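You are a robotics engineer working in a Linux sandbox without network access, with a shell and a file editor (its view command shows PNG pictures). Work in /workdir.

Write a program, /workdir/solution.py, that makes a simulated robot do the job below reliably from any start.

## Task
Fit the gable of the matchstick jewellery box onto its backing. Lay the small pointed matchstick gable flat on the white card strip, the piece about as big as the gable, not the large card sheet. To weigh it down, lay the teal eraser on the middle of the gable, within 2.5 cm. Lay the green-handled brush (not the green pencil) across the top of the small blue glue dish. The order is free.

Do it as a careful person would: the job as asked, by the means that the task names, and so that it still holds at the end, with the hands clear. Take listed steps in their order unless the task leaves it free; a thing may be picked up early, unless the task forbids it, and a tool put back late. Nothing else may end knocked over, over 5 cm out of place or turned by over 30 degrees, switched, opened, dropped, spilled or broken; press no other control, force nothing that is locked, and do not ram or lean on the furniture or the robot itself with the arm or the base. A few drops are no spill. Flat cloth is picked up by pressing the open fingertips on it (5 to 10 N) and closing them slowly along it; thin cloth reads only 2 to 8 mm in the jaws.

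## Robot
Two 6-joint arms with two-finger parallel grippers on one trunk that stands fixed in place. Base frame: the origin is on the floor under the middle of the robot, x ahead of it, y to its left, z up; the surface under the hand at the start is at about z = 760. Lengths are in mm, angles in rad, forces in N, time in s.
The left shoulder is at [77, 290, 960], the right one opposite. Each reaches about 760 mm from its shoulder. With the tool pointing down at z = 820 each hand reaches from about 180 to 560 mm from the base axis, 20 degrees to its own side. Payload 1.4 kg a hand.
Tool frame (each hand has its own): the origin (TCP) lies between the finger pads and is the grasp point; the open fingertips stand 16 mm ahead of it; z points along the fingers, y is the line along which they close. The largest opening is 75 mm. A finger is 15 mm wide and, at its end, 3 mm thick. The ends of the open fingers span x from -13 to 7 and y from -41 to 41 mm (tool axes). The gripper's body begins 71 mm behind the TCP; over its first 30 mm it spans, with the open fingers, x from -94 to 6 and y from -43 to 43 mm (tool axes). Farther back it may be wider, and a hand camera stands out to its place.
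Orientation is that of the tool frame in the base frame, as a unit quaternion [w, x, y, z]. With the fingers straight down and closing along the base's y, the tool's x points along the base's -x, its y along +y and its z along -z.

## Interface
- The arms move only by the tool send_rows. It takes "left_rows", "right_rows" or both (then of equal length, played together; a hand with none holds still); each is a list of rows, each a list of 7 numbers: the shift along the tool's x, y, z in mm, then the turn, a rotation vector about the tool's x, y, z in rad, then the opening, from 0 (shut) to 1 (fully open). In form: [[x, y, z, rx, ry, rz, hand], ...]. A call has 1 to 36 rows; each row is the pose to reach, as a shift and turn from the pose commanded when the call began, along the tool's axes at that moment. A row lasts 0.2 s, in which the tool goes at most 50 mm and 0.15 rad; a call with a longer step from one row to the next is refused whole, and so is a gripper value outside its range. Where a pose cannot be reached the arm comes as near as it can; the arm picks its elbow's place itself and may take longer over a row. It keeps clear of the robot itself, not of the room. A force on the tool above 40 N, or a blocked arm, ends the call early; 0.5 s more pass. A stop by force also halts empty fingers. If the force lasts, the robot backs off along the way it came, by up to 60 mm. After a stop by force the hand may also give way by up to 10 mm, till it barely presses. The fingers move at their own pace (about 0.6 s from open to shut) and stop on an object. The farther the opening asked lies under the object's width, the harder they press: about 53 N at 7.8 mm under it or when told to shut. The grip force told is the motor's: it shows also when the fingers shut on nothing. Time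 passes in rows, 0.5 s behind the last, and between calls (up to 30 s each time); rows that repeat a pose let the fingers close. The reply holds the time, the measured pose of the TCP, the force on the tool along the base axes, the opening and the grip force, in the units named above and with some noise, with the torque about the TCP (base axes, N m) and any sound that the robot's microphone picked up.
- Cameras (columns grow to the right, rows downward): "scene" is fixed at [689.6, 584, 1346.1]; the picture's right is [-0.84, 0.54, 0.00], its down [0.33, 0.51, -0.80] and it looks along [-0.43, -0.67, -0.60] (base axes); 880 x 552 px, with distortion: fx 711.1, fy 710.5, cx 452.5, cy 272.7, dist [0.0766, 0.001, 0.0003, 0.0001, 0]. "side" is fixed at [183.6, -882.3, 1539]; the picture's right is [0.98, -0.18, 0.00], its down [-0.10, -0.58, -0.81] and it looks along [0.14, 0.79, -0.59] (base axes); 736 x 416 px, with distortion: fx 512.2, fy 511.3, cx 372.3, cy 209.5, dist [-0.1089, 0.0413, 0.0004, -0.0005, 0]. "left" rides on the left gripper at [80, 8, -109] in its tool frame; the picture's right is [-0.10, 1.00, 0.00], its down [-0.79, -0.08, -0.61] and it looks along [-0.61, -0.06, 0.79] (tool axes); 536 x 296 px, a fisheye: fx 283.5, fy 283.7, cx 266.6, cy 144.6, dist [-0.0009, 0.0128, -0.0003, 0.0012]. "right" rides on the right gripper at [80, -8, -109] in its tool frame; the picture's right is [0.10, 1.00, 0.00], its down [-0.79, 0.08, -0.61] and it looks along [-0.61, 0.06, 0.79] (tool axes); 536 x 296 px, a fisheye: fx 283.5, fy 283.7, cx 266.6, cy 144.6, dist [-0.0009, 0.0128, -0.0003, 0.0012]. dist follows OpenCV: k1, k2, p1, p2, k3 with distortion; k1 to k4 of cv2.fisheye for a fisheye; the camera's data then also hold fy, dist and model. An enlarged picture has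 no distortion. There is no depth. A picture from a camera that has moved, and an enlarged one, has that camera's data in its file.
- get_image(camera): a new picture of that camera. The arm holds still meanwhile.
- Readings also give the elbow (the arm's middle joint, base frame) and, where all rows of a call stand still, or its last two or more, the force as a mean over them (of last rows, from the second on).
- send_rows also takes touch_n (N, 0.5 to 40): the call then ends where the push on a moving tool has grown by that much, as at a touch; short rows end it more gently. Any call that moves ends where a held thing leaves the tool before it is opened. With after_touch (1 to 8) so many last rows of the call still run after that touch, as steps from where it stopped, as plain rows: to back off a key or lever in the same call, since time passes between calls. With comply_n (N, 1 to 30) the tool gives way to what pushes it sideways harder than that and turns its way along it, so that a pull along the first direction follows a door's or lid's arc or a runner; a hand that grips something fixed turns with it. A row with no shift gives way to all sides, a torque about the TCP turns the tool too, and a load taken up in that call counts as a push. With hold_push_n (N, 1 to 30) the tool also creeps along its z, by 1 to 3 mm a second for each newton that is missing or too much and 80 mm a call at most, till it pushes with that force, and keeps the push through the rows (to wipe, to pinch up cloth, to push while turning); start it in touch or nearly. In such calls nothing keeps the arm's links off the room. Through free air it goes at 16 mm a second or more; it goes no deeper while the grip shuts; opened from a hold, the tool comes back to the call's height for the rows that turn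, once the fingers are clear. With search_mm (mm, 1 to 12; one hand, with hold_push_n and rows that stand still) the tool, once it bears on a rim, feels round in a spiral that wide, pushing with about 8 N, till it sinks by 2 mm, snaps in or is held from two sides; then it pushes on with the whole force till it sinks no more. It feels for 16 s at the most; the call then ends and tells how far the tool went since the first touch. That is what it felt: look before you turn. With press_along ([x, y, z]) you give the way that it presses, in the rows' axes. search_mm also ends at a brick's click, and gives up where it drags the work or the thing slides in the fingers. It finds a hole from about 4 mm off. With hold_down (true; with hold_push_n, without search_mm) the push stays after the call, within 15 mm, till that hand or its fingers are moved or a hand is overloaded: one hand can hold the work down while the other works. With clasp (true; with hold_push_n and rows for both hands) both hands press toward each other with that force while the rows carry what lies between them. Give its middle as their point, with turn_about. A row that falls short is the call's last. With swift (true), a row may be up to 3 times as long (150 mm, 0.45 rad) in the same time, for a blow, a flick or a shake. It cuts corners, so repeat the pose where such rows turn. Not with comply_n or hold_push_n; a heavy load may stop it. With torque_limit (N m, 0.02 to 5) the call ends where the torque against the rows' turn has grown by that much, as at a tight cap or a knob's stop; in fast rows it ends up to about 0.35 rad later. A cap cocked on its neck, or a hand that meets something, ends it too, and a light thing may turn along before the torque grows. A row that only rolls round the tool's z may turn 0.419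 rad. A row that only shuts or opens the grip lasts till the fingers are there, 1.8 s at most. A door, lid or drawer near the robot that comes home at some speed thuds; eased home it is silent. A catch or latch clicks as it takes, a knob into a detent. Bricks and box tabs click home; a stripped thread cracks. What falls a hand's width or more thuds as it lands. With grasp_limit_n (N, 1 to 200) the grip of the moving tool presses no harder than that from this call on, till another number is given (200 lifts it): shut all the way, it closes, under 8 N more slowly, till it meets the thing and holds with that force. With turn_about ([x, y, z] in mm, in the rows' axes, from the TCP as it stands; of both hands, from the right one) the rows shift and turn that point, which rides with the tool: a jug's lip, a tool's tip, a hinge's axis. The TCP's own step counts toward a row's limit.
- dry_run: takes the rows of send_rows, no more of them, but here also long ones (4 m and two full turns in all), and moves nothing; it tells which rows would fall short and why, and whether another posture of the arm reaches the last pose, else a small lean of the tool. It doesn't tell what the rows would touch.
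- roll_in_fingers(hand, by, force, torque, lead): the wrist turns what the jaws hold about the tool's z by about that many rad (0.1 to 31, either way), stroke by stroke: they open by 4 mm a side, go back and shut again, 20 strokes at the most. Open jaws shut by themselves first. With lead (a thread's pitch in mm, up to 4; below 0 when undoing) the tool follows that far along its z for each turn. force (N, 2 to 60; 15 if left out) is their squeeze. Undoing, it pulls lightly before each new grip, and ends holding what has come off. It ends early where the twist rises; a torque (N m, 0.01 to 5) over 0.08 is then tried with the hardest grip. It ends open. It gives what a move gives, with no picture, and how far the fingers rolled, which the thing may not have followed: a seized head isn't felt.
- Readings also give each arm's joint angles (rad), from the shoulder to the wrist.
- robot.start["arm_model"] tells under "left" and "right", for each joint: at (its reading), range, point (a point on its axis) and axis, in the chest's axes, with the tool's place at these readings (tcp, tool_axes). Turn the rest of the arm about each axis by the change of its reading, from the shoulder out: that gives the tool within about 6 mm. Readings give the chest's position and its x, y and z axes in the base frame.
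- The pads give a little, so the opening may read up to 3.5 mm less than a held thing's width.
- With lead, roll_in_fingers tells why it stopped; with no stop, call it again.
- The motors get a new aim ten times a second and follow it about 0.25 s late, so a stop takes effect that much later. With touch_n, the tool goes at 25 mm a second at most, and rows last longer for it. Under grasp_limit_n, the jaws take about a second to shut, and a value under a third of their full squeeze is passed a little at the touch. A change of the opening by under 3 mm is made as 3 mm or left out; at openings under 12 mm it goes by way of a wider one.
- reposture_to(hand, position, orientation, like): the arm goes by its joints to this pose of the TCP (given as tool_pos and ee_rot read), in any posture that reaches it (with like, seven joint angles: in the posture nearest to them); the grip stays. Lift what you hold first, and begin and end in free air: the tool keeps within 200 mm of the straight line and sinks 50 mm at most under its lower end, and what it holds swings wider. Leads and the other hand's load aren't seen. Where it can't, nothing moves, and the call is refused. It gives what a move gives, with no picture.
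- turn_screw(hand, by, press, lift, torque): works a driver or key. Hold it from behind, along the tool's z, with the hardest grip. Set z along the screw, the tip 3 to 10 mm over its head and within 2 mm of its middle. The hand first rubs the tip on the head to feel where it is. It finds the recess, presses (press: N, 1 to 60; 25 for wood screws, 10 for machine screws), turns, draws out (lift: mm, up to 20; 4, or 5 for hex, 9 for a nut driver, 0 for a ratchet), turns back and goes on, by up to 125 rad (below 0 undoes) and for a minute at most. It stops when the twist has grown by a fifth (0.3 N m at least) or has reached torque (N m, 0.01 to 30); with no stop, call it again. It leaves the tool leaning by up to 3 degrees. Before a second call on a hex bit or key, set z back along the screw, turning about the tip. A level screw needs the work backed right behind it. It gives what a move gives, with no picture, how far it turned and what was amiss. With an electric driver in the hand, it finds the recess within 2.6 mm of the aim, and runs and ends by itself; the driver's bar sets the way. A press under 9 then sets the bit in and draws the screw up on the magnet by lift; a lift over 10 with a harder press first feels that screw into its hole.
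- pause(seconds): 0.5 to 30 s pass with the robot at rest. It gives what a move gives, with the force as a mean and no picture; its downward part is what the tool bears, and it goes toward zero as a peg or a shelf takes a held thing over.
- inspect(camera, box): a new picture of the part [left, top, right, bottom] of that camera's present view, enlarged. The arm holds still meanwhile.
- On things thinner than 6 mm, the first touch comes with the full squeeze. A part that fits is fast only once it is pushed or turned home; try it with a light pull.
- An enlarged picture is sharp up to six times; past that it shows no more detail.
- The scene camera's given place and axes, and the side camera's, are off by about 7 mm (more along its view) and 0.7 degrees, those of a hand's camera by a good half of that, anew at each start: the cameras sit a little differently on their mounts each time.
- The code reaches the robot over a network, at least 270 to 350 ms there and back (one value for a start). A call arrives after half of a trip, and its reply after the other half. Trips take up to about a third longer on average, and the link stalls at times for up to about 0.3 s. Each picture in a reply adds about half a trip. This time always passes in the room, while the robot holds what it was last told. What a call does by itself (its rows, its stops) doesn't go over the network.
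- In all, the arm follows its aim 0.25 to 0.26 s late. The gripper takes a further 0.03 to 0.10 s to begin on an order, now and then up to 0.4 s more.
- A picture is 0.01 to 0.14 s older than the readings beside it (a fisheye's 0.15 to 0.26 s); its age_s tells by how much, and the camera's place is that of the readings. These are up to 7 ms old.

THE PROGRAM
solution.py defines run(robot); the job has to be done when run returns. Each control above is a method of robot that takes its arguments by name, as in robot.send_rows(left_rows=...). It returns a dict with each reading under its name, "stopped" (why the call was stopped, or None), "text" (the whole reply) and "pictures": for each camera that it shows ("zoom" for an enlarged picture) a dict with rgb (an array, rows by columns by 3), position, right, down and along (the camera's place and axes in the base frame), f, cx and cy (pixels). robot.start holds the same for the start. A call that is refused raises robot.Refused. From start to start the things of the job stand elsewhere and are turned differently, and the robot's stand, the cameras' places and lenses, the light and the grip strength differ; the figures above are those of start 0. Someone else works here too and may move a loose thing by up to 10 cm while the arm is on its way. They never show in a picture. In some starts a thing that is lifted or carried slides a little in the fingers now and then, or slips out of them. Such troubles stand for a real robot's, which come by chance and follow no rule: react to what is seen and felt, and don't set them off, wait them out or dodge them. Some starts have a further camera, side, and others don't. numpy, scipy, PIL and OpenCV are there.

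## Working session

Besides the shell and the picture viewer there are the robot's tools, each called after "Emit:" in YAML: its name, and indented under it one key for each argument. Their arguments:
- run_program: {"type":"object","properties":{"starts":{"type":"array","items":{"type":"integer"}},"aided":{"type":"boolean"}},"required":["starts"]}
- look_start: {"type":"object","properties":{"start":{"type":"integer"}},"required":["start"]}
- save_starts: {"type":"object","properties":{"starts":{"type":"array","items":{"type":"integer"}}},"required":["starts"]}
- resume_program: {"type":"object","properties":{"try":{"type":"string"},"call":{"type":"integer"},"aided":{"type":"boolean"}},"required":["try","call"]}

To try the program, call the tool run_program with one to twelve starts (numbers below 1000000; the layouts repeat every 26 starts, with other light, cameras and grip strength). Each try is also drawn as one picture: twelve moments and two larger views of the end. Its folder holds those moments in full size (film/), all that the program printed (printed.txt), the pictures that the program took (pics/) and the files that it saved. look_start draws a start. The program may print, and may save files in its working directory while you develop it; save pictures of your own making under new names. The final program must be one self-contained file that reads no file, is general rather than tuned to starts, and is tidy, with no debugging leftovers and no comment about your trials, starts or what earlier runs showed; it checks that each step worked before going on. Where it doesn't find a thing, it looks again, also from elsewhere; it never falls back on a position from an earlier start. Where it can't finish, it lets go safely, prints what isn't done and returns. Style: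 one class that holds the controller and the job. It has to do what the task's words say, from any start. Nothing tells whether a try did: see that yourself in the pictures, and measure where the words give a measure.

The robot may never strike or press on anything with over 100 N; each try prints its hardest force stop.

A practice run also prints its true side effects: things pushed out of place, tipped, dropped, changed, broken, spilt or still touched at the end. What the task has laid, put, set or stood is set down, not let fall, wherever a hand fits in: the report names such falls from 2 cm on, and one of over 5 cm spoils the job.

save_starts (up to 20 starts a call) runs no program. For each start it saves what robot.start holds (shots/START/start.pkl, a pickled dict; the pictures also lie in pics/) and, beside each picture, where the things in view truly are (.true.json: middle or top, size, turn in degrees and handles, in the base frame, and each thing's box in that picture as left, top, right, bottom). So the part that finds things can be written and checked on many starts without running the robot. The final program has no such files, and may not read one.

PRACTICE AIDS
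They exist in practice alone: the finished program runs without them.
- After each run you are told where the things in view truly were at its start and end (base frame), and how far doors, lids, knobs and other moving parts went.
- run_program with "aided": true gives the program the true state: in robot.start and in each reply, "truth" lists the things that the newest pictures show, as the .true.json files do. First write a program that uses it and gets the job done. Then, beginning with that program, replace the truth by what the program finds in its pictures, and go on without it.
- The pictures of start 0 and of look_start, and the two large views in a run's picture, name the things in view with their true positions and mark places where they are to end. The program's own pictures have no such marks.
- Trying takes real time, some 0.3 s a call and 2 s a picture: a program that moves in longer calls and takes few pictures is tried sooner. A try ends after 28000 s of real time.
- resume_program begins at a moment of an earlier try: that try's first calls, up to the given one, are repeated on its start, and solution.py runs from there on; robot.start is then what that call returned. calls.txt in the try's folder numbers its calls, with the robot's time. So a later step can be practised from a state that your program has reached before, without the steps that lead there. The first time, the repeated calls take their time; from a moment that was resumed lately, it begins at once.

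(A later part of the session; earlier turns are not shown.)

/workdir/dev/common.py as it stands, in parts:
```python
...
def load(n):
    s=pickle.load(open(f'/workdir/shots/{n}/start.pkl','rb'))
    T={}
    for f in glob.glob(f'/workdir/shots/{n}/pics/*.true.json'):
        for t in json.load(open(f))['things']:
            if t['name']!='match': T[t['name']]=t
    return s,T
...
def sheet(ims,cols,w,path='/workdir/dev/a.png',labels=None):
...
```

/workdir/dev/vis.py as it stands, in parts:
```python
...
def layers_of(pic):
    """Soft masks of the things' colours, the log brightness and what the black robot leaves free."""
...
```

Emit:
run_program:
  starts: [116,123,125]

```text
start 116: the program ran to its end; ended at 297 s after 210 calls; force stops 0; side effects: none; picture: runs/036_start116/film.png
truly, at the start (base frame, mm): matchstick gable middle [447.0, -52.0, 762.0], turned 70.0 degrees; card strip middle [400.0, 50.0, 760.0], its own corners [[364.0, 64.0, 760.0], [368.0, 27.0, 760.0], [436.0, 35.0, 760.0], [432.0, 72.0, 760.0]], 100% lying open; eraser middle [361.0, 116.0, 766.0], turned -90.0 degrees; glue brush middle [332.0, -205.0, 764.0], turned 129.0 degrees; glue dish middle [595.0, -216.0, 773.0], turned 170.0 degrees; long matchstick panel middle [588.0, 12.0, 763.0], turned -90.0 degrees; match middle [516.0, 251.0, 761.0], turned -66.0 degrees; match middle [530.0, 240.0, 761.0], turned -71.0 degrees; varnish brush middle [602.0, -394.0, 766.0], turned -4.0 degrees; match middle [526.0, 256.0, 764.0], turned 33.0 degrees; match middle [556.0, 224.0, 761.0], turned -43.0 degrees; match middle [536.0, 268.0, 761.0], turned 113.0 degrees; match middle [536.0, 273.0, 764.0], turned 7.0 degrees; paint brush middle [596.0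, -443.0, 765.0], turned 7.0 degrees; match middle [574.0, 240.0, 761.0], turned 106.0 degrees; match middle [587.0, 224.0, 761.0], turned -114.0 degrees
truly, at the end (base frame, mm): matchstick gable middle [402.0, 46.0, 762.0], turned 83.0 degrees; card strip middle [399.0, 44.0, 760.0], its own corners [[363.0, 59.0, 760.0], [368.0, 22.0, 760.0], [436.0, 30.0, 760.0], [431.0, 67.0, 760.0]], 100% lying open; eraser middle [396.0, 44.0, 769.0], turned 7.0 degrees; glue brush middle [596.0, -218.0, 790.0], turned 116.0 degrees; glue dish middle [595.0, -216.0, 773.0], turned 170.0 degrees; match middle [516.0, 326.0, 761.0], turned -88.0 degrees; match middle [521.0, 286.0, 761.0], turned -92.0 degrees; match middle [535.0, 324.0, 764.0], turned 64.0 degrees; match middle [516.0, 251.0, 761.0], turned -66.0 degrees; match middle [536.0, 315.0, 764.0], turned 65.0 degrees; match middle [533.0, 301.0, 761.0], turned -79.0 degrees; match middle [526.0, 256.0, 764.0], turned 33.0 degrees; match middle [544.0, 327.0, 761.0], turned 94.0 degrees; match middle [536.0, 273.0, 764.0], turned 7.0 degrees; match middle [536.0, 268.0, 761.0], turned 113.0 degrees; matchbox middle [545.0, 395.0, 767.0], turned 8.0 degrees
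truly, parts that move: blue matchbox tray slides from 0 (shut) to 40 (open) mm: 0 at the start, 0 to 0 on the way, 0 at the end; green matchbox tray slides from 0 (shut) to 40 (open) mm: 0 at the start, 0 to 0 on the way, 0 at the end; tweezer leg turns from 0 (shut) to 4 (open) degrees: -0 at the start, -0 to -0 on the way, -0 at the end
gable: the gable is not in the fingers

start 123: the program ran to its end; ended at 362 s after 233 calls; force stops 0; side effects: none; picture: runs/036_start123/film.png
truly, at the start (base frame, mm): matchstick gable middle [289.0, 63.0, 762.0], turned -114.0 degrees; card strip middle [400.0, 100.0, 760.0], its own corners [[364.0, 114.0, 760.0], [368.0, 78.0, 760.0], [436.0, 86.0, 760.0], [432.0, 122.0, 760.0]], 100% lying open; eraser middle [433.0, 233.0, 766.0], turned -90.0 degrees; glue brush middle [315.0, -67.0, 764.0], turned 15.0 degrees; glue dish middle [496.0, -132.0, 773.0], turned -46.0 degrees; match middle [516.0, 301.0, 761.0], turned -66.0 degrees; match middle [530.0, 290.0, 761.0], turned -71.0 degrees; match middle [526.0, 306.0, 764.0], turned 33.0 degrees; match middle [556.0, 274.0, 761.0], turned -43.0 degrees; long matchstick panel middle [588.0, 62.0, 763.0], turned -90.0 degrees; match middle [536.0, 319.0, 761.0], turned 113.0 degrees; match middle [536.0, 323.0, 764.0], turned 7.0 degrees; match middle [521.0, 336.0, 761.0], turned -92.0 degrees; match middle [574.0, 290.0, 761.0], turned 106.0 degrees; match middle [587.0, 274.0, 761.0], turned -114.0 degrees; match middle [578.0, 297.0, 764.0], turned 84.0 degrees
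truly, at the end (base frame, mm): matchstick gable middle [399.0, 101.0, 762.0], turned -97.0 degrees; card strip middle [397.0, 100.0, 760.0], its own corners [[360.0, 112.0, 760.0], [367.0, 76.0, 760.0], [434.0, 89.0, 760.0], [427.0, 125.0, 760.0]], 100% lying open; eraser middle [401.0, 102.0, 769.0], turned -174.0 degrees; glue brush middle [497.0, -130.0, 790.0], turned -42.0 degrees; glue dish middle [496.0, -132.0, 773.0], turned -46.0 degrees; match middle [516.0, 301.0, 761.0], turned -66.0 degrees; match middle [516.0, 376.0, 761.0], turned -88.0 degrees; match middle [521.0, 336.0, 761.0], turned -92.0 degrees; match middle [526.0, 306.0, 764.0], turned 33.0 degrees; match middle [533.0, 351.0, 761.0], turned -79.0 degrees; match middle [530.0, 290.0, 761.0], turned -71.0 degrees; match middle [536.0, 323.0, 764.0], turned 7.0 degrees; match middle [536.0, 319.0, 761.0], turned 113.0 degrees; match middle [536.0, 365.0, 764.0], turned 65.0 degrees; match middle [535.0, 374.0, 764.0], turned 65.0 degrees; match middle [544.0, 377.0, 761.0], turned 94.0 degrees
gable: cannot see the gable
gable: cannot see the gable
gable: cannot see the gable

start 125: the program ran to its end; ended at 607 s after 396 calls; force stops 0; side effects: none; picture: runs/036_start125/film.png
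truly, at the start (base frame, mm): matchstick gable middle [268.0, -24.0, 762.0], turned 167.0 degrees; card strip middle [350.0, 100.0, 760.0], its own corners [[314.0, 114.0, 760.0], [318.0, 78.0, 760.0], [386.0, 86.0, 760.0], [382.0, 122.0, 760.0]], 100% lying open; eraser middle [409.0, 141.0, 766.0], turned -90.0 degrees; glue brush middle [364.0, -251.0, 764.0], turned 89.0 degrees; glue dish middle [506.0, -135.0, 773.0], turned 102.0 degrees; long matchstick panel middle [538.0, 62.0, 763.0], turned -90.0 degrees; varnish brush middle [552.0, -344.0, 766.0], turned -4.0 degrees; match middle [480.0, 290.0, 761.0], turned -71.0 degrees; match middle [466.0, 301.0, 761.0], turned -66.0 degrees; match middle [506.0, 274.0, 761.0], turned -43.0 degrees; match middle [476.0, 306.0, 764.0], turned 33.0 degrees; paint brush middle [546.0, -393.0, 765.0], turned 7.0 degrees; match middle [537.0, 274.0, 761.0], turned -114.0 degrees; match middle [486.0, 319.0, 761.0], turned 113.0 degrees; match middle [524.0, 290.0, 761.0], turned 106.0 degrees; match middle [486.0, 323.0, 764.0], turned 7.0 degrees
truly, at the end (base frame, mm): matchstick gable middle [351.0, 82.0, 762.0], turned -89.0 degrees; card strip middle [351.0, 81.0, 760.0], its own corners [[314.0, 92.0, 760.0], [322.0, 56.0, 760.0], [388.0, 71.0, 760.0], [380.0, 107.0, 760.0]], 100% lying open; eraser middle [350.0, 85.0, 769.0], turned 14.0 degrees; glue brush middle [506.0, -137.0, 790.0], turned 108.0 degrees; glue dish middle [506.0, -135.0, 773.0], turned 102.0 degrees; match middle [466.0, 376.0, 761.0], turned -88.0 degrees; match middle [466.0, 301.0, 761.0], turned -66.0 degrees; match middle [471.0, 336.0, 761.0], turned -92.0 degrees; match middle [476.0, 306.0, 764.0], turned 33.0 degrees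; match middle [483.0, 351.0, 761.0], turned -79.0 degrees; match middle [486.0, 323.0, 764.0], turned 7.0 degrees; match middle [486.0, 365.0, 764.0], turned 65.0 degrees; match middle [485.0, 374.0, 764.0], turned 65.0 degrees; match middle [486.0, 319.0, 761.0], turned 113.0 degrees; match middle [480.0, 290.0, 761.0], turned -71.0 degrees; match middle [494.0, 377.0, 761.0], turned 94.0 degrees
truly, parts that move: tweezer leg turns from 0 (shut) to 4 (open) degrees: -0 at the start, -0 to -0 on the way, -0 at the end
brush: the brush is no longer under the hand
```

```bash
cd /workdir/runs; echo == 116; cut -c1-130 036_start116/notes.txt | awk '/check brush/{f=1} f' | grep -v 'held gable' | head -42; echo == 123;  cut -c1-110 036_start123/notes.txt | grep -E 'gable|level' | head -30
```

```text
== 116
104 p18 check brush offset=[  -0.7    0.9 -138. ]
104 p18 plan gable right grip=[  5.8   0.9 270. ] opening=64.0 pitch=0.0 cost=14.54 goal=[394.3  26.5  96. ] top=760.3 final=1.0
109 p19 spot gable 130 score=0.89 by=[-0.9 -1.1 -0.1]
109 p20 level right misfit=0.08 seen=0.99 lean=[ 0.1 -0.6] z=-0.48
118 p21 spot gable 25 score=0.9 by=[-3.5  0.3 -1. ]
118 p22 level right misfit=0.1 seen=0.98 lean=[-0.  -0.3] z=1.29
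121 p23 spot gable 15 score=0.9 by=[-0.5  0.5  0. ]
125 p23 bear before=5.03 now=[ 1.5 -0.2 -0.8 -0.2] force=4.6
127 p23 bear before=-0.78 now=[ 1.1  0.4 -1.3 -0.2] force=6.9
131 p23 grip opening=49.7 sunk=1.28 z=-0.78
139 p23 STOP stopped in row 8 (right hand): the held thing left the tool; the commanded pose is now the measured one
139 p23 PRINT gable: the gable is not in the fingers
147 p24 find gable score=0.89 place=[396.  10.  94.]
151 p25 spot gable 45 score=0.89 by=[26.2 -4.8  1. ]
151 p25 spot gable 45 score=0.89 by=[26.3 -3.8  2. ]
151 p25 spot card 45 score=0.89 by=[ 2.8 26.4  3. ]
151 p25 check gable offset=[  1.  -19.4  87. ]
151 p25 plan gable left grip=[  5.8   0.9 270. ] opening=64.0 pitch=0.0 cost=0.09 goal=[394.4  53.   99. ] top=760.3 final=1.0
154 p26 spot gable 130 score=0.89 by=[ 0.8 -2.1  0. ]
154 p27 level left misfit=0.11 seen=1.0 lean=[-0.6 -2.9] z=0.68
161 p28 spot gable 25 score=0.9 by=[-3.9  1.9  0. ]
161 p29 level left misfit=0.1 seen=1.0 lean=[ 0.2 -0.1] z=0.33
165 p30 spot gable 15 score=0.9 by=[-1.4  1.6  0. ]
169 p30 bear before=0.35 now=[-0.3 -0.  -0.1 -0.1] force=5.1
171 p30 bear before=-0.15 now=[-0.2 -0.2 -0.5 -0.1] force=6.2
175 p30 grip opening=49.7 sunk=0.45 z=-0.05
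181 p31 spot card 25 score=0.84 by=[ 6.2 -8.6  0. ]
184 p32 spot card 25 score=0.86 by=[-1.7 -1.2  0. ]
196 p33 spot card 15 score=0.77 by=[1.1 0.3 0. ]
200 p33 bear before=5.9 now=[-1.   0.6 -1.1 -0.5] force=3.1
201 p33 bear before=-1.1 now=[-1.1  0.1 -1.3 -0.5] force=3.0
202 p33 release sunk=1.3 at=[-1.1  0.4 -1. ]
210 p34 spot gable 45 score=0.9 by=[ 3.4  2.  -2. ]
210 p34 spot card 45 score=0.8 by=[-1.2  1.7  0. ]
210 p34 check gable offset=[-1.8 -1.2 88. ]
210 p34 plan eraser left grip=[0. 0. 0.] opening=42.0 pitch=0.0 cost=2.88 goal=[397.9  47.  367. ] top=763.5 final=1.0
213 p35 spot eraser 130 score=0.86 by=[-24.9   6.4   1. ]
213 p35 plan eraser left grip=[0. 0. 0.] opening=42.0 pitch=0.0 cost=2.85 goal=[397.9  47.  367. ] top=763.5 final=1.0
215 p36 spot eraser 130 score=0.85 by=[ 1. -0.  0.]
221 p37 spot eraser 25 score=0.83 by=[-2.5 -1.4  0. ]
224 p38 spot eraser 15 score=0.82 by=[-1.  1.  0.]
229 p38 bear before=0.2 now=[ 0.4 -1.1 -2.8  0. ] force=5.3
== 123
16 p8 find gable score=0.8 place=[278.  61. 259.]
24 p9 spot gable 130 score=0.57 by=[-12.9  -1.5  -4. ]
26 p10 spot gable 130 score=0.56 by=[-12.2  -0.3  -3. ]
86 p17 plan gable left grip=[ 5.8  0.9 90. ] opening=64.0 pitch=0.0 cost=0.51 goal=[385.7  98.5 -84. ] top=760
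90 p18 spot gable 130 score=0.67 by=[15.4 15.2  0. ]
94 p19 find gable score=0.8 place=[278.  61. 259.]
94 p20 find gable score=0.61 place=[562. 111. 140.]
98 p21 find gable score=0.63 place=[583.  95. 142.]
100 p22 find gable score=0.63 place=[591.  96. 142.]
104 p23 find gable score=0.62 place=[593.  90. 142.]
107 p24 find gable score=0.63 place=[581.  78. 146.]
114 p25 find gable score=0.53 place=[302.  93. 257.]
117 p26 find gable score=0.6 place=[599.  27. 226.]
120 p27 find gable score=0.59 place=[303.  92. 256.]
123 p28 find gable score=0.6 place=[572.  78. 133.]
128 p28 PRINT gable: cannot see the gable
128 p29 find gable score=0.8 place=[278.  61. 259.]
128 p29 plan gable left grip=[ 5.8  0.9 90. ] opening=64.0 pitch=0.0 cost=0.51 goal=[385.7  98.5 -84. ] top=76
132 p30 spot gable 130 score=0.57 by=[15.4 15.2  0. ]
136 p31 find gable score=0.79 place=[278.  61. 259.]
136 p32 find gable score=0.61 place=[562. 111. 140.]
140 p33 find gable score=0.63 place=[584.  96. 142.]
143 p34 find gable score=0.63 place=[592.  96. 140.]
146 p35 find gable score=0.62 place=[593.  89. 142.]
149 p36 find gable score=0.63 place=[581.  78. 146.]
156 p37 find gable score=0.61 place=[301.  94. 257.]
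159 p38 find gable score=0.63 place=[600.  25. 225.]
162 p39 find gable score=0.58 place=[303.  92. 255.]
165 p40 find gable score=0.61 place=[572.  15. 227.]
169 p40 PRINT gable: cannot see the gable
```

```bash
cd /workdir/dev; cat > t123.py <<'P'
import pickle,numpy as np,cv2
from vis import *
from common import sheet
P=pickle.load(open('/workdir/runs/036_start123/pics.pkl','rb'))
ims=[]
for i in (9,18,30):
    p=dict(P[i]); L=layers_of(p)
    ims+= [p['rgb'], (np.dstack([L['red'],L['wood'],L['wood']*0])*255).astype(np.uint8)]
sheet(ims[0::2]+ims[1::2],3,420,labels=[9,18,30,9,18,30])
P
python t123.py; cut -c1-130 ../runs/036_start125/notes.txt | awk '/check brush/{f=1} f' | grep -v -E 'held|level|spot (gable|eraser) (25|15)' | head -64
```

```text
106 p19 check brush offset=[  -1.8   -1.2 -177. ]
109 p19 plan gable left grip=[ 5.8  0.9 90. ] opening=64.0 pitch=0.0 cost=2.99 goal=[346.7 110.5 -84. ] top=760.3 final=1.0
114 p20 spot gable 130 score=0.91 by=[-3.7 -5.2  0.5]
129 p24 bear before=-0.04 now=[ 0.2 -0.4 -0.8  0.1] force=5.0
130 p24 bear before=-0.84 now=[ 0.2 -0.4 -1.   0.1] force=5.6
135 p24 grip opening=49.6 sunk=1.04 z=-1.14
147 p25 spot card 25 score=0.86 by=[ 1.5 -4.7  1. ]
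153 p26 spot card 15 score=0.61 by=[-1.7 -1.3 -1. ]
157 p26 bear before=0.2 now=[-0.4  0.8 -5.4  0. ] force=4.0
159 p26 bear before=-5.39 now=[-0.7  0.3 -5.4  0. ] force=5.2
160 p26 release sunk=5.39 at=[-0.8  0.3 -0.9]
168 p27 spot gable 45 score=0.89 by=[ 0.8 -1.6 -1. ]
168 p27 spot card 45 score=0.83 by=[ 1.2 -2.6 -1. ]
168 p27 check gable offset=[ -1.3   5.6 -89. ]
168 p27 plan eraser left grip=[0. 0. 0.] opening=42.0 pitch=0.0 cost=2.85 goal=[347.2 105.    6. ] top=763.5 final=1.0
172 p28 spot eraser 130 score=0.86 by=[ 7.  -0.1 -1. ]
186 p30 bear before=1.59 now=[ 1.8 -1.7  0.9  0.3] force=6.0
188 p30 bear before=0.89 now=[ 2.  -0.8  0.9  0.4] force=6.3
198 p30 grip opening=21.4 sunk=-0.89 z=6.89
220 p32 bear before=1.9 now=[-0.1 -0.4 -1.5 -0. ] force=3.5
222 p32 bear before=-1.5 now=[ 0.2 -0.  -1.8  0.1] force=4.8
223 p32 release sunk=1.8 at=[ 0.1 -0.1  2.8]
230 p33 spot eraser 45 score=0.85 by=[-6.1 -0.4  2. ]
230 p33 spot gable 45 score=0.6 by=[ 1.  -0.1  0. ]
230 p33 check eraser offset=[-0.5 -4.5 92. ]
236 p34 spot brush 130 score=0.73 by=[-1.   0.3  0. ]
236 p34 spot dish 45 score=0.75 by=[  1.   -0.2 -24. ]
236 p34 check brush offset=[  -1.2   -1.8 -153. ]
244 p35 spot eraser 45 score=0.8 by=[0. 0. 0.]
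244 p35 spot gable 45 score=0.6 by=[-0.5  0.1  0. ]
244 p35 spot card 45 score=0.85 by=[  1.6 -16.7   4. ]
244 p35 check gable offset=[ -2.6  23.7 -93. ]
244 p35 plan eraser left grip=[0. 0. 0.] opening=42.0 pitch=0.0 cost=2.24 goal=[350.   0.   0.] top=760.0 final=0.0
248 p36 spot eraser 130 score=0.8 by=[0. 0. 0.]
262 p38 bear before=2.3 now=[ 0.5 -0.8  0.  -0.1] force=5.9
264 p38 bear before=0.0 now=[ 0.5 -0.8 -0.4  0.1] force=7.5
275 p38 grip opening=21.4 sunk=0.4 z=0.2
289 p38 bear before=2.3 now=[ 1.7 -1.3 -3.4  0.2] force=4.4
291 p38 bear before=-3.4 now=[ 1.2 -1.6 -3.6  0.1] force=5.4
292 p38 release sunk=3.6 at=[ 0.7 -1.8  1.1]
297 p38 plan gable left grip=[ 5.8  0.9 90. ] opening=64.0 pitch=0.0 cost=0.09 goal=[351.6  85.5 -81. ] top=760.3 final=1.0
300 p39 spot gable 130 score=0.88 by=[-3.   0.3  1. ]
315 p43 bear before=0.53 now=[ 0.5 -0.3  0.  -0.1] force=5.0
316 p43 bear before=0.03 now=[ 0.6 -0.7 -0.1 -0.1] force=6.8
321 p43 grip opening=50.0 sunk=0.07 z=-0.27
327 p44 spot card 25 score=0.87 by=[-0.1  9.1 -2. ]
329 p45 spot card 25 score=0.85 by=[0.7 1.4 2. ]
337 p46 spot card 15 score=0.73 by=[-1.9 -2.7 -2. ]
341 p46 bear before=2.4 now=[ 0.4 -0.9 -1.4 -0.2] force=6.3
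342 p46 bear before=-1.4 now=[ 0.9 -0.4 -1.4 -0.2] force=4.9
344 p46 release sunk=1.41 at=[ 0.7 -0.6 -0.8]
353 p47 spot gable 45 score=0.89 by=[2.3 1.7 0. ]
353 p47 spot card 45 score=0.81 by=[ 1.5 -0.2  1. ]
353 p47 check gable offset=[  2.1   3.2 -89. ]
353 p47 plan eraser left grip=[0. 0. 0.] opening=42.0 pitch=0.0 cost=0.27 goal=[352.6  94.    9. ] top=763.5 final=1.0
357 p48 spot eraser 130 score=0.87 by=[ 3. -2.  1.]
370 p50 bear before=0.8 now=[ 1.1 -0.5  0.5  0.1] force=5.5
371 p50 bear before=0.5 now=[ 0.6 -0.9  0.3 -0. ] force=6.3
381 p50 grip opening=21.4 sunk=-0.3 z=5.3
403 p52 bear before=4.5 now=[ 0.5 -0.2 -2.8  0.1] force=2.5
404 p52 bear before=-2.8 now=[ 0.7 -0.3 -3.3  0.1] force=4.0
406 p52 release sunk=3.3 at=[ 0.6 -0.1  1.4]
412 p53 spot eraser 45 score=0.86 by=[-4.4  0.8  2. ]
412 p53 spot gable 45 score=0.56 by=[1.2 1.3 0. ]
```

View /workdir/dev/a.png

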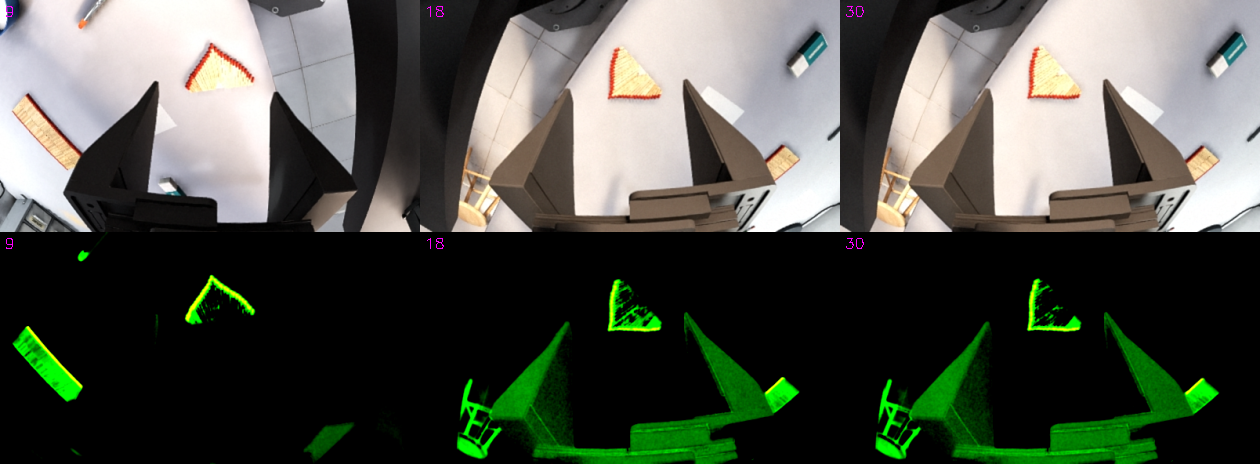

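```bash
cd /workdir/dev; cut -c1-130 ../runs/036_start125/notes.txt | awk '$1>410' | grep -E 'check|plan|release|spot card' | head -30; python - <<'P'
import pickle
from common import sheet
P=pickle.load(open('/workdir/runs/036_start125/pics.pkl','rb'))
I=[25,26,27,28,33,35]
sheet([P[i]['rgb'][:220,110:430] for i in I],3,420,labels=I)
P
awk '$1>=150 && $1<=168' ../runs/036_start125/moves.txt | cut -c1-110
```

```text
412 p53 check eraser offset=[-2.3 -4.2 92. ]
419 p54 check brush offset=[   1.3   -0.9 -129. ]
427 p55 spot card 45 score=0.86 by=[  2.2 -17.    3. ]
427 p55 check gable offset=[  0.5  20.2 -91. ]
427 p55 plan eraser left grip=[0. 0. 0.] opening=42.0 pitch=0.0 cost=2.33 goal=[350.   0.   0.] top=760.0 final=0.0
470 p58 release sunk=2.49 at=[0.2 0.1 2.2]
476 p58 plan gable left grip=[ 5.8  0.9 90. ] opening=64.0 pitch=0.0 cost=0.03 goal=[355.   76.5 -79. ] top=760.3 final=1.0
506 p64 spot card 25 score=0.89 by=[-2.8  9.2 -1. ]
510 p65 spot card 25 score=0.81 by=[1.7 1.2 1. ]
518 p66 spot card 15 score=0.7 by=[-2.7 -1.   0. ]
525 p66 release sunk=1.3 at=[ 0.7 -0.  -0.8]
533 p67 spot card 45 score=0.82 by=[ 1.4 -0.8  0. ]
533 p67 check gable offset=[  2.6   3.  -90. ]
533 p67 plan eraser left grip=[0. 0. 0.] opening=42.0 pitch=0.0 cost=0.33 goal=[353.5  85.5  11. ] top=763.5 final=1.0
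579 p72 release sunk=4.0 at=[-0.1 -0.3  0.8]
586 p73 check eraser offset=[-1.2 -3.3 92. ]
592 p74 check brush offset=[   1.6   -0.3 -105. ]
601 p75 spot card 45 score=0.67 by=[ 0.5 -0.1  0. ]
601 p75 check gable offset=[  2.3   4.1 -91. ]
603 p76 check eraser offset=[-0.7 -3.4 92. ]
150 l z24 miss [-1.6 -0.4  0.3  0.  -0.2  0.1] F [-1.4  1.  -1.4] q [ 548  618 1735  805 1597  637]
152 l z10 miss [ 5.2 -4.4  7.7  0.2  1.4 -1.1] F [0.7 0.2 1.7] q [ 546  625 1744  752 1597  637]
153 l z10 miss [-0.4 -0.3 -0.4 -0.1  0.2  0. ] F [ 0.5 -0.6  1.6] q [ 546  646 1751  752 1599  634]
156 l z0 miss [-1.2 -0.2  0.2 -0.1 -0.4  0.4] F [2.  0.2 0.4] q [ 548  672 1751  737 1599  634]
164 l z65 miss [ -1.8   2.2 -11.8  -0.   -0.8   0.5] F [ 1.1 -0.4 -0.8] q [ 541  588 1677  918 1600  627]
166 l z65 miss [ 0.1  0.3  0.5  0.   0.  -0. ] F [-3.8  2.6 -1.3] q [ 543  560 1665  939 1600  628]
168 l z80 miss [-0.  -0.4  3.   0.4 -0.1  0.1] F [-1.8  1.6 -1.1] q [ 614  494 1693  965 1599   17]
```

View /workdir/dev/a.png

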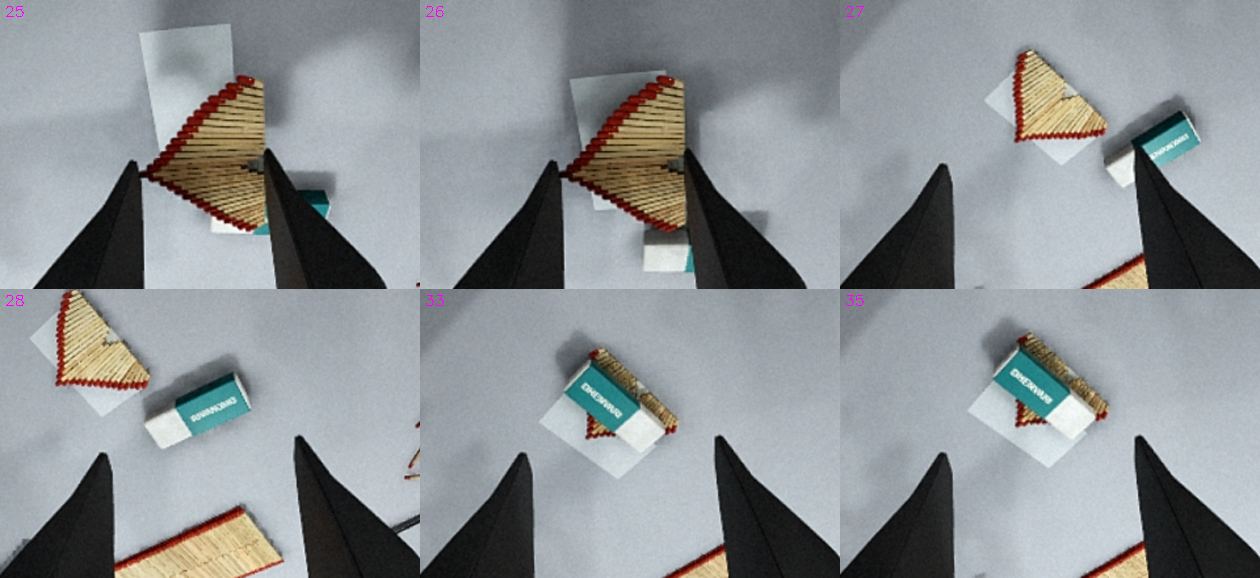

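```bash
cd /workdir/dev; python - <<'P'
import pickle
from common import sheet
P=pickle.load(open('/workdir/runs/036_start125/pics.pkl','rb'))
I=[31,32,51,52,72,73]
sheet([P[i]['rgb'][20:230,130:410] for i in I],3,420,labels=I)
P
awk '($1>=184 && $1<=228)' ../runs/036_start125/moves.txt | cut -c1-75; awk '$1>=565 && $1<=580' ../runs/036_start125/notes.txt | cut -c1-100;  grep -E 'eraser' ../runs/036_start125/notes.txt | grep held
```

```text
184 l z0 miss [ 1.8 -1.8  1.6  0.3  0.1  0.4] F [1.1 0.3 1.3] q [  539   73
190 l z17 miss [ -7.8   5.4 -14.3  -0.7  -0.9  -1.5] F [-0.6 -1.6 -1.6] q [
192 l z5 miss [-2.   0.4  0.5 -0.1 -0.3 -0.5] F [-0.7  0.7 -1.9] q [  538  
193 l z5 miss [ 2.  -1.3  0.5 -0.1  0.4  0.4] F [ 2.6 -2.4 -0.5] q [  536  
194 l z5 miss [-0.5 -0.2  1.2  0.2  0.1 -0.1] F [-0.7 -0.6 -1.1] q [  538  
199 l z28 miss [-1.4  0.6 -4.9 -0.  -0.3 -0.5] F [ 0.3 -0.7 -2.5] q [  538 
200 l z28 miss [ 0.9 -0.2  1.1  0.1  0.2  0.2] F [ 2.2 -1.2 -1.8] q [  536 
210 l z28 miss [-3.   2.7 -5.4 -0.  -0.9  0.9] F [ 3.  -2.8 -1.1] q [ 508  
210 l z28 miss [-3.   2.7 -5.4 -0.  -0.9  0.9] F [ 3.  -2.8 -1.1] q [ 508  
210 l z28 miss [-3.   2.7 -5.4 -0.  -0.9  0.9] F [ 3.  -2.8 -1.1] q [ 508  
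211 l z28 miss [-0.6  0.7 -1.2  0.4  0.1  0.1] F [ 6.1 -2.9 -1.7] q [ 508  
213 l z28 miss [2.5 1.1 0.4 0.1 0.1 0. ] F [ 5.6 -2.5 -2.1] q [ 527  590 17
215 l z18 miss [ 2.4 -2.5  5.9  0.2  0.9 -0.6] F [0.8 1.  1.6] q [ 534  590
216 l z18 miss [-1.6 -0.6 -0.1 -0.2 -0.1 -0.2] F [-4.5  2.9  0.4] q [ 534  
219 l z8 miss [ 0.5 -0.7  1.9  0.   0.2 -0.5] F [-0.9  0.3  1.5] q [ 531  6
227 l z65 miss [ -3.8   2.5 -10.5  -0.   -1.    0.7] F [ 0.1  0.3 -1.6] q [
566 p71 held eraser score=0.71 by=[ 4.9 -1.  -1. ]
566 p71 spot gable 25 score=0.83 by=[-1.5  0.3  0. ]
572 p72 held eraser score=0.72 by=[-0.9  0.7  0. ]
572 p72 spot gable 15 score=0.58 by=[-0.1 -3.   0. ]
576 p72 bear before=0.1 now=[-0.6 -0.3 -3.7  0.2] force=3.0
578 p72 bear before=-3.7 now=[-0.2  0.  -4.   0.3] force=4.7
579 p72 release sunk=4.0 at=[-0.1 -0.3  0.8]
211 p31 held eraser score=0.74 by=[ 3.  -0.3 -1. ]
216 p32 held eraser score=0.74 by=[0. 0. 0.]
388 p51 held eraser score=0.73 by=[ 4.5 -0.7 -1. ]
398 p52 held eraser score=0.72 by=[0. 0. 0.]
566 p71 held eraser score=0.71 by=[ 4.9 -1.  -1. ]
572 p72 held eraser score=0.72 by=[-0.9  0.7  0. ]
```

View /workdir/dev/a.png

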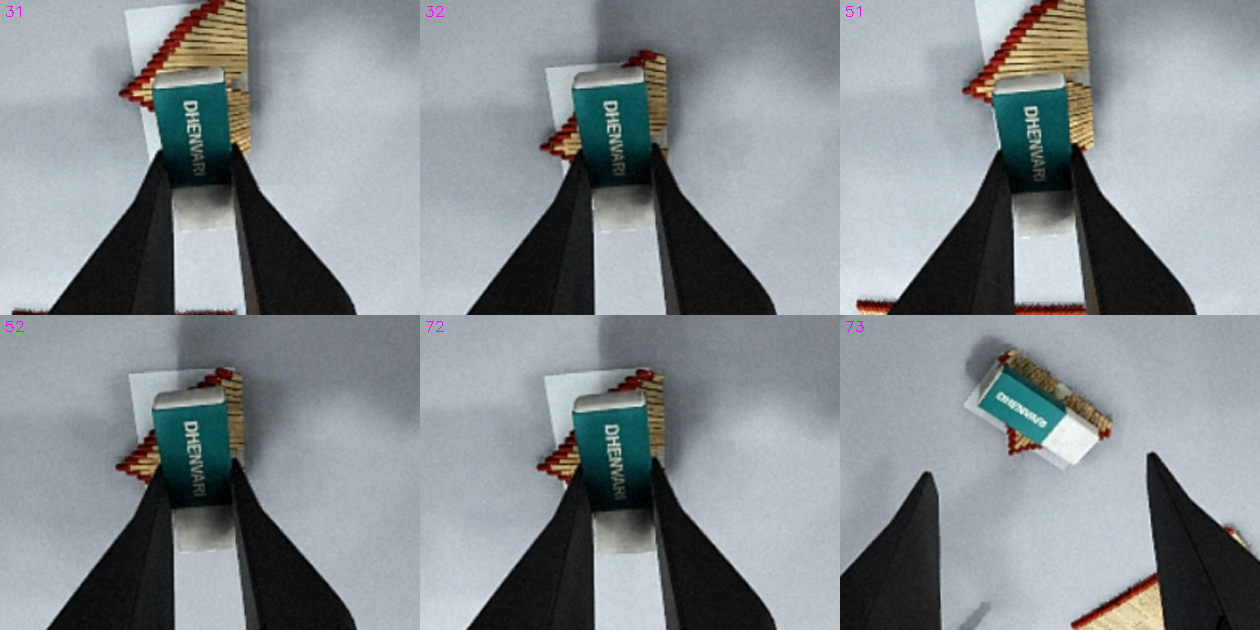

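```bash
cd /workdir; awk '$2>=214 && $2<=228' runs/036_start125/calls.txt; cat > solution.py <<'P'
import numpy as np
def run(robot):
    def look(tag,r):
        p=robot.get_image(camera='left')
        T={t.get('name'):t for t in p['truth']} if isinstance(p['truth'],list) else p['truth']
        print(tag,np.round(r['left_tool_pos'],1),r['left_opening'],r['left_wrist_force'][2],[(k[:5],T[k]['middle']) for k in T if k and ('card' in k or 'gable' in k or 'eraser' in k)])
    r=robot.start
    look('start',r)
    r=robot.send_rows(left_rows=[[0,0,z,0,0,0,0] for z in (2.5,5,7.5,10,10)],touch_n=15); look('down',r)
    for i in range(2):
        r=robot.send_rows(left_rows=[[0]*7]*4,hold_push_n=2); look('push',r)
    r=robot.send_rows(left_rows=[[0,0,-4,0,0,0,0]]*2); look('back',r)
    for o in (27,36,51):
        r=robot.send_rows(left_rows=[[0]*6+[o/75]]*6); look('open',r)
    r=robot.send_rows(left_rows=[[0,0,-z,0,0,0,51/75] for z in (29,58,58)]); look('rise',r)
P
```

```text
140 214.8 s send_rows
141 216.2 s send_rows
142 216.6 s get_image
143 218.9 s send_rows
144 220.5 s send_rows
145 222.2 s send_rows
146 223.4 s send_rows
147 225.7 s send_rows
148 227.2 s send_rows
```

Emit:
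resume_program:
  try: "036_start125"
  call: 142
  aided: true

```text
start 125: the program crashed; ended at 217 s after 1 calls; force stops 0; side effects: eraser is still touched; picture: runs/037_start125/film.png
truly, at the start (base frame, mm): matchstick gable middle [268.0, -24.0, 762.0], turned 167.0 degrees; card strip middle [350.0, 100.0, 760.0], its own corners [[314.0, 114.0, 760.0], [318.0, 78.0, 760.0], [386.0, 86.0, 760.0], [382.0, 122.0, 760.0]], 100% lying open; eraser middle [409.0, 141.0, 766.0], turned -90.0 degrees; glue brush middle [364.0, -251.0, 764.0], turned 89.0 degrees; glue dish middle [506.0, -135.0, 773.0], turned 102.0 degrees; long matchstick panel middle [538.0, 62.0, 763.0], turned -90.0 degrees; varnish brush middle [552.0, -344.0, 766.0], turned -4.0 degrees; match middle [480.0, 290.0, 761.0], turned -71.0 degrees; match middle [466.0, 301.0, 761.0], turned -66.0 degrees; match middle [506.0, 274.0, 761.0], turned -43.0 degrees; match middle [476.0, 306.0, 764.0], turned 33.0 degrees; paint brush middle [546.0, -393.0, 765.0], turned 7.0 degrees; match middle [537.0, 274.0, 761.0], turned -114.0 degrees; match middle [486.0, 319.0, 761.0], turned 113.0 degrees; match middle [524.0, 290.0, 761.0], turned 106.0 degrees; match middle [486.0, 323.0, 764.0], turned 7.0 degrees
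truly, at the end (base frame, mm): matchstick gable middle [345.0, 102.0, 762.0], turned -94.0 degrees; card strip middle [350.0, 100.0, 760.0], its own corners [[314.0, 114.0, 760.0], [319.0, 77.0, 760.0], [386.0, 85.0, 760.0], [382.0, 122.0, 760.0]], 100% lying open; eraser middle [342.0, 105.0, 780.0], turned 9.0 degrees; glue brush middle [506.0, -137.0, 790.0], turned 108.0 degrees; glue dish middle [506.0, -135.0, 773.0], turned 102.0 degrees; long matchstick panel middle [538.0, 62.0, 763.0], turned -90.0 degrees; match middle [480.0, 290.0, 761.0], turned -71.0 degrees; match middle [466.0, 301.0, 761.0], turned -66.0 degrees; match middle [506.0, 274.0, 761.0], turned -43.0 degrees; match middle [476.0, 306.0, 764.0], turned 33.0 degrees; match middle [537.0, 274.0, 761.0], turned -114.0 degrees; match middle [486.0, 319.0, 761.0], turned 113.0 degrees; match middle [524.0, 290.0, 761.0], turned 106.0 degrees; match middle [486.0, 323.0, 764.0], turned 7.0 degrees; match middle [471.0, 336.0, 761.0], turned -92.0 degrees; match middle [528.0, 297.0, 764.0], turned 84.0 degrees
Traceback (most recent call last):
  File "solution.py", line 8, in run
    look('start',r)
    ~~~~^^^^^^^^^^^
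  File "solution.py", line 6, in look
    print(tag,np.round(r['left_tool_pos'],1),r['left_opening'],r['left_wrist_force'][2],[(k[:5],T[k]['middle']) for k in T if k and ('card' in k or 'gable' in k or 'eraser' in k)])
                                                                                                ~~~~^^^^^^^^^^
KeyError: 'middle'
```

```bash
cd /workdir; python - <<'P'
import json
T=json.load(open('shots/0/pics/000_scene.true.json')) if __import__('os').path.exists('shots/0/pics/000_scene.true.json') else None
if T is None:
    import glob; f=sorted(glob.glob('shots/0/**/*.true.json',recursive=True))[0]; print(f); T=json.load(open(f))
print(str(T)[:700])
P
sed -i "s/T\[k\]\['middle'\]/[v for q,v in T[k].items() if 'middle' in q]/" solution.py
```

```text
{'time_s': 0.0, 'things': [{'name': 'matchstick gable', 'centre': [337.0, -10.0, 762.0], 'size': [56.0, 72.0, 3.0], 'yaw': 124.0, 'tilt': 0, 'foot_top_z': [760.0, 763.0], 'box': [402, 296, 448, 333]}, {'name': 'card strip', 'centre': [400.0, 100.0, 760.0], 'corners': [[436.0, 85.0, 760.0], [432.0, 122.0, 760.0], [364.0, 114.0, 760.0], [368.0, 77.0, 760.0]], 'top_z': 760.0, 'own_corners': [[364.0, 114.0, 760.0], [368.0, 77.0, 760.0], [436.0, 85.0, 760.0], [432.0, 122.0, 760.0]], 'lies_open': 1.0, 'box': [393, 368, 461, 415]}, {'name': 'eraser', 'centre': [403.0, 249.0, 766.0], 'size': [62.0, 22.0, 12.0], 'yaw': -90.0, 'tilt': 0, 'foot_top_z': [760.0, 772.0], 'box': [476, 453, 530, 514]}, {'na
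```

Emit:
resume_program:
  try: "036_start125"
  call: 142
  aided: true

```text
start 125: the program ran to its end; ended at 236 s after 17 calls; force stops 0; side effects: none; picture: runs/038_start125/film.png
truly, at the start (base frame, mm): matchstick gable middle [268.0, -24.0, 762.0], turned 167.0 degrees; card strip middle [350.0, 100.0, 760.0], its own corners [[314.0, 114.0, 760.0], [318.0, 78.0, 760.0], [386.0, 86.0, 760.0], [382.0, 122.0, 760.0]], 100% lying open; eraser middle [409.0, 141.0, 766.0], turned -90.0 degrees; glue brush middle [364.0, -251.0, 764.0], turned 89.0 degrees; glue dish middle [506.0, -135.0, 773.0], turned 102.0 degrees; long matchstick panel middle [538.0, 62.0, 763.0], turned -90.0 degrees; varnish brush middle [552.0, -344.0, 766.0], turned -4.0 degrees; match middle [480.0, 290.0, 761.0], turned -71.0 degrees; match middle [466.0, 301.0, 761.0], turned -66.0 degrees; match middle [506.0, 274.0, 761.0], turned -43.0 degrees; match middle [476.0, 306.0, 764.0], turned 33.0 degrees; paint brush middle [546.0, -393.0, 765.0], turned 7.0 degrees; match middle [537.0, 274.0, 761.0], turned -114.0 degrees; match middle [486.0, 319.0, 761.0], turned 113.0 degrees; match middle [524.0, 290.0, 761.0], turned 106.0 degrees; match middle [486.0, 323.0, 764.0], turned 7.0 degrees
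truly, at the end (base frame, mm): matchstick gable middle [345.0, 102.0, 762.0], turned -94.0 degrees; card strip middle [356.0, 75.0, 760.0], its own corners [[320.0, 88.0, 760.0], [326.0, 51.0, 760.0], [393.0, 62.0, 760.0], [387.0, 99.0, 760.0]], 100% lying open; eraser middle [343.0, 105.0, 769.0], turned 9.0 degrees; glue brush middle [506.0, -137.0, 790.0], turned 108.0 degrees; glue dish middle [506.0, -135.0, 773.0], turned 102.0 degrees; long matchstick panel middle [538.0, 62.0, 763.0], turned -90.0 degrees; match middle [480.0, 290.0, 761.0], turned -71.0 degrees; match middle [466.0, 301.0, 761.0], turned -66.0 degrees; match middle [506.0, 274.0, 761.0], turned -43.0 degrees; match middle [476.0, 306.0, 764.0], turned 33.0 degrees; match middle [486.0, 319.0, 761.0], turned 113.0 degrees; match middle [537.0, 274.0, 761.0], turned -114.0 degrees; match middle [524.0, 290.0, 761.0], turned 106.0 degrees; match middle [486.0, 323.0, 764.0], turned 7.0 degrees; match middle [471.0, 336.0, 761.0], turned -92.0 degrees; match middle [528.0, 297.0, 764.0], turned 84.0 degrees
start [343.2 106.4 796.4] 21.4 0.3 [('match', []), ('card ', []), ('erase', [])]
down [344.4 105.7 788.5] 21.4 1.3 [('match', []), ('card ', []), ('erase', [])]
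push [344.5 106.1 784.6] 21.4 3.5 [('match', []), ('card ', []), ('erase', [])]
push [344.4 105.9 784.3] 21.4 5.1 [('match', []), ('card ', []), ('erase', [])]
back [344.4 106.  784.5] 21.4 3.8 [('match', []), ('card ', []), ('erase', [])]
open [343.5 106.6 782.1] 27.5 1.0 [('match', []), ('card ', []), ('erase', [])]
open [343.5 106.7 782.1] 36.6 1.0 [('match', []), ('card ', []), ('erase', [])]
open [343.5 106.8 782. ] 51.5 0.3 [('match', []), ('card ', []), ('erase', [])]
rise [341.1 107.6 832.4] 51.5 -1.7 [('match', []), ('card ', []), ('erase', [])]
```

```bash
cd /workdir; sed -i "s/\[v for q,v in T\[k\].items() if 'middle' in q\]/T[k]['centre']/" solution.py; grep centre solution.py | cut -c1-200
```

```text
        print(tag,np.round(r['left_tool_pos'],1),r['left_opening'],r['left_wrist_force'][2],[(k[:5],T[k]['centre']) for k in T if k and ('card' in k or 'gable' in k or 'eraser' in k)])
```

Emit:
resume_program:
  try: "036_start125"
  call: 142
  aided: true

```text
start 125: the program ran to its end; ended at 236 s after 17 calls; force stops 0; side effects: none; picture: runs/039_start125/film.png
truly, at the start (base frame, mm): matchstick gable middle [268.0, -24.0, 762.0], turned 167.0 degrees; card strip middle [350.0, 100.0, 760.0], its own corners [[314.0, 114.0, 760.0], [318.0, 78.0, 760.0], [386.0, 86.0, 760.0], [382.0, 122.0, 760.0]], 100% lying open; eraser middle [409.0, 141.0, 766.0], turned -90.0 degrees; glue brush middle [364.0, -251.0, 764.0], turned 89.0 degrees; glue dish middle [506.0, -135.0, 773.0], turned 102.0 degrees; long matchstick panel middle [538.0, 62.0, 763.0], turned -90.0 degrees; varnish brush middle [552.0, -344.0, 766.0], turned -4.0 degrees; match middle [480.0, 290.0, 761.0], turned -71.0 degrees; match middle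 [466.0, 301.0, 761.0], turned -66.0 degrees; match middle [506.0, 274.0, 761.0], turned -43.0 degrees; match middle [476.0, 306.0, 764.0], turned 33.0 degrees; paint brush middle [546.0, -393.0, 765.0], turned 7.0 degrees; match middle [537.0, 274.0, 761.0], turned -114.0 degrees; match middle [486.0, 319.0, 761.0], turned 113.0 degrees; match middle [524.0, 290.0, 761.0], turned 106.0 degrees; match middle [486.0, 323.0, 764.0], turned 7.0 degrees
truly, at the end (base frame, mm): matchstick gable middle [345.0, 102.0, 762.0], turned -94.0 degrees; card strip middle [356.0, 75.0, 760.0], its own corners [[320.0, 88.0, 760.0], [326.0, 51.0, 760.0], [393.0, 62.0, 760.0], [387.0, 99.0, 760.0]], 100% lying open; eraser middle [343.0, 105.0, 769.0], turned 9.0 degrees; glue brush middle [506.0, -137.0, 790.0], turned 108.0 degrees; glue dish middle [506.0, -135.0, 773.0], turned 102.0 degrees; long matchstick panel middle [538.0, 62.0, 763.0], turned -90.0 degrees; match middle [480.0, 290.0, 761.0], turned -71.0 degrees; match middle [466.0, 301.0, 761.0], turned -66.0 degrees; match middle [506.0, 274.0, 761.0], turned -43.0 degrees; match middle [476.0, 306.0, 764.0], turned 33.0 degrees; match middle [486.0, 319.0, 761.0], turned 113.0 degrees; match middle [537.0, 274.0, 761.0], turned -114.0 degrees; match middle [524.0, 290.0, 761.0], turned 106.0 degrees; match middle [486.0, 323.0, 764.0], turned 7.0 degrees; match middle [471.0, 336.0, 761.0], turned -92.0 degrees; match middle [528.0, 297.0, 764.0], turned 84.0 degrees
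start [343.2 106.4 796.4] 21.4 0.3 [('match', [345.0, 102.0, 762.0]), ('card ', [350.0, 100.0, 760.0]), ('erase', [342.0, 105.0, 780.0])]
down [344.4 105.7 788.5] 21.4 1.3 [('match', [345.0, 102.0, 762.0]), ('card ', [350.0, 100.0, 760.0]), ('erase', [343.0, 104.0, 773.0])]
push [344.5 106.1 784.6] 21.4 3.5 [('match', [345.0, 102.0, 762.0]), ('card ', [350.0, 99.0, 760.0]), ('erase', [343.0, 104.0, 769.0])]
push [344.5 106.1 784.4] 21.4 4.7 [('match', [345.0, 102.0, 761.0]), ('card ', [355.0, 80.0, 760.0]), ('erase', [343.0, 104.0, 769.0])]
back [344.4 105.9 784.5] 21.4 3.3 [('match', [345.0, 102.0, 761.0]), ('card ', [356.0, 75.0, 760.0]), ('erase', [343.0, 104.0, 769.0])]
open [344.9 105.8 784.2] 27.5 1.4 [('match', [345.0, 102.0, 762.0]), ('card ', [356.0, 75.0, 760.0]), ('erase', [343.0, 105.0, 769.0])]
open [344.2 106.3 783.1] 36.6 1.2 [('match', [345.0, 102.0, 762.0]), ('card ', [356.0, 75.0, 760.0]), ('erase', [343.0, 105.0, 769.0])]
open [344.  106.2 783. ] 51.5 -0.1 [('match', [345.0, 102.0, 762.0]), ('card ', [356.0, 75.0, 760.0]), ('erase', [343.0, 105.0, 769.0])]
rise [339.4 108.5 833.3] 51.5 -1.1 [('match', [345.0, 102.0, 762.0]), ('card ', [356.0, 75.0, 760.0]), ('erase', [343.0, 105.0, 769.0])]
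```

```bash
cd /workdir; cat > solution.py <<'P'
import numpy as np
def run(robot):
    def say(tag,r): print(tag,r['clock'],np.round(r['left_tool_pos'],1),r['left_opening'],r['left_wrist_force'][2])
    r=robot.send_rows(left_rows=[[0,0,z,0,0,0,0] for z in (2.5,5,7.5,10,10)],touch_n=15); say('down',r)
    r=robot.send_rows(left_rows=[[0]*7]*3,hold_push_n=1); say('push',r)
    r=robot.send_rows(left_rows=[[0,0,-4,0,0,0,51/75]]*6); say('open',r)
    r=robot.send_rows(left_rows=[[0,0,-z,0,0,0,51/75] for z in (29,58,58)]); say('rise',r)
P
python - <<'P'
import glob,re
for f in sorted(glob.glob('/workdir/runs/0[23]*/notes.txt')):
    last=None; out=[]
    for l in open(f):
        m=re.search(r'plan (\w+) (\w+).*final=(\d)',l)
        if m: last=m.groups()
        m=re.search(r'release sunk=(\S+)',l)
        if m and last and last[0]=='eraser' and last[2]=='1': out.append(m.group(1))
    if out: print(f.split('/')[3][:3]+':'+','.join(out),end=' ')
P
```

```text
021:5.8 022:6.51 022:-1.6 027:1.31 027:-1.1,1.98,-1.0 028:-0.9,6.4,3.01 028:2.6,3.3 032:0.3 032:4.5 033:0.7 033:-0.09 033:-1.7 034:-2.1 034:-0.5 036:-1.1 036:2.7 036:1.8,3.3,4.0 
```

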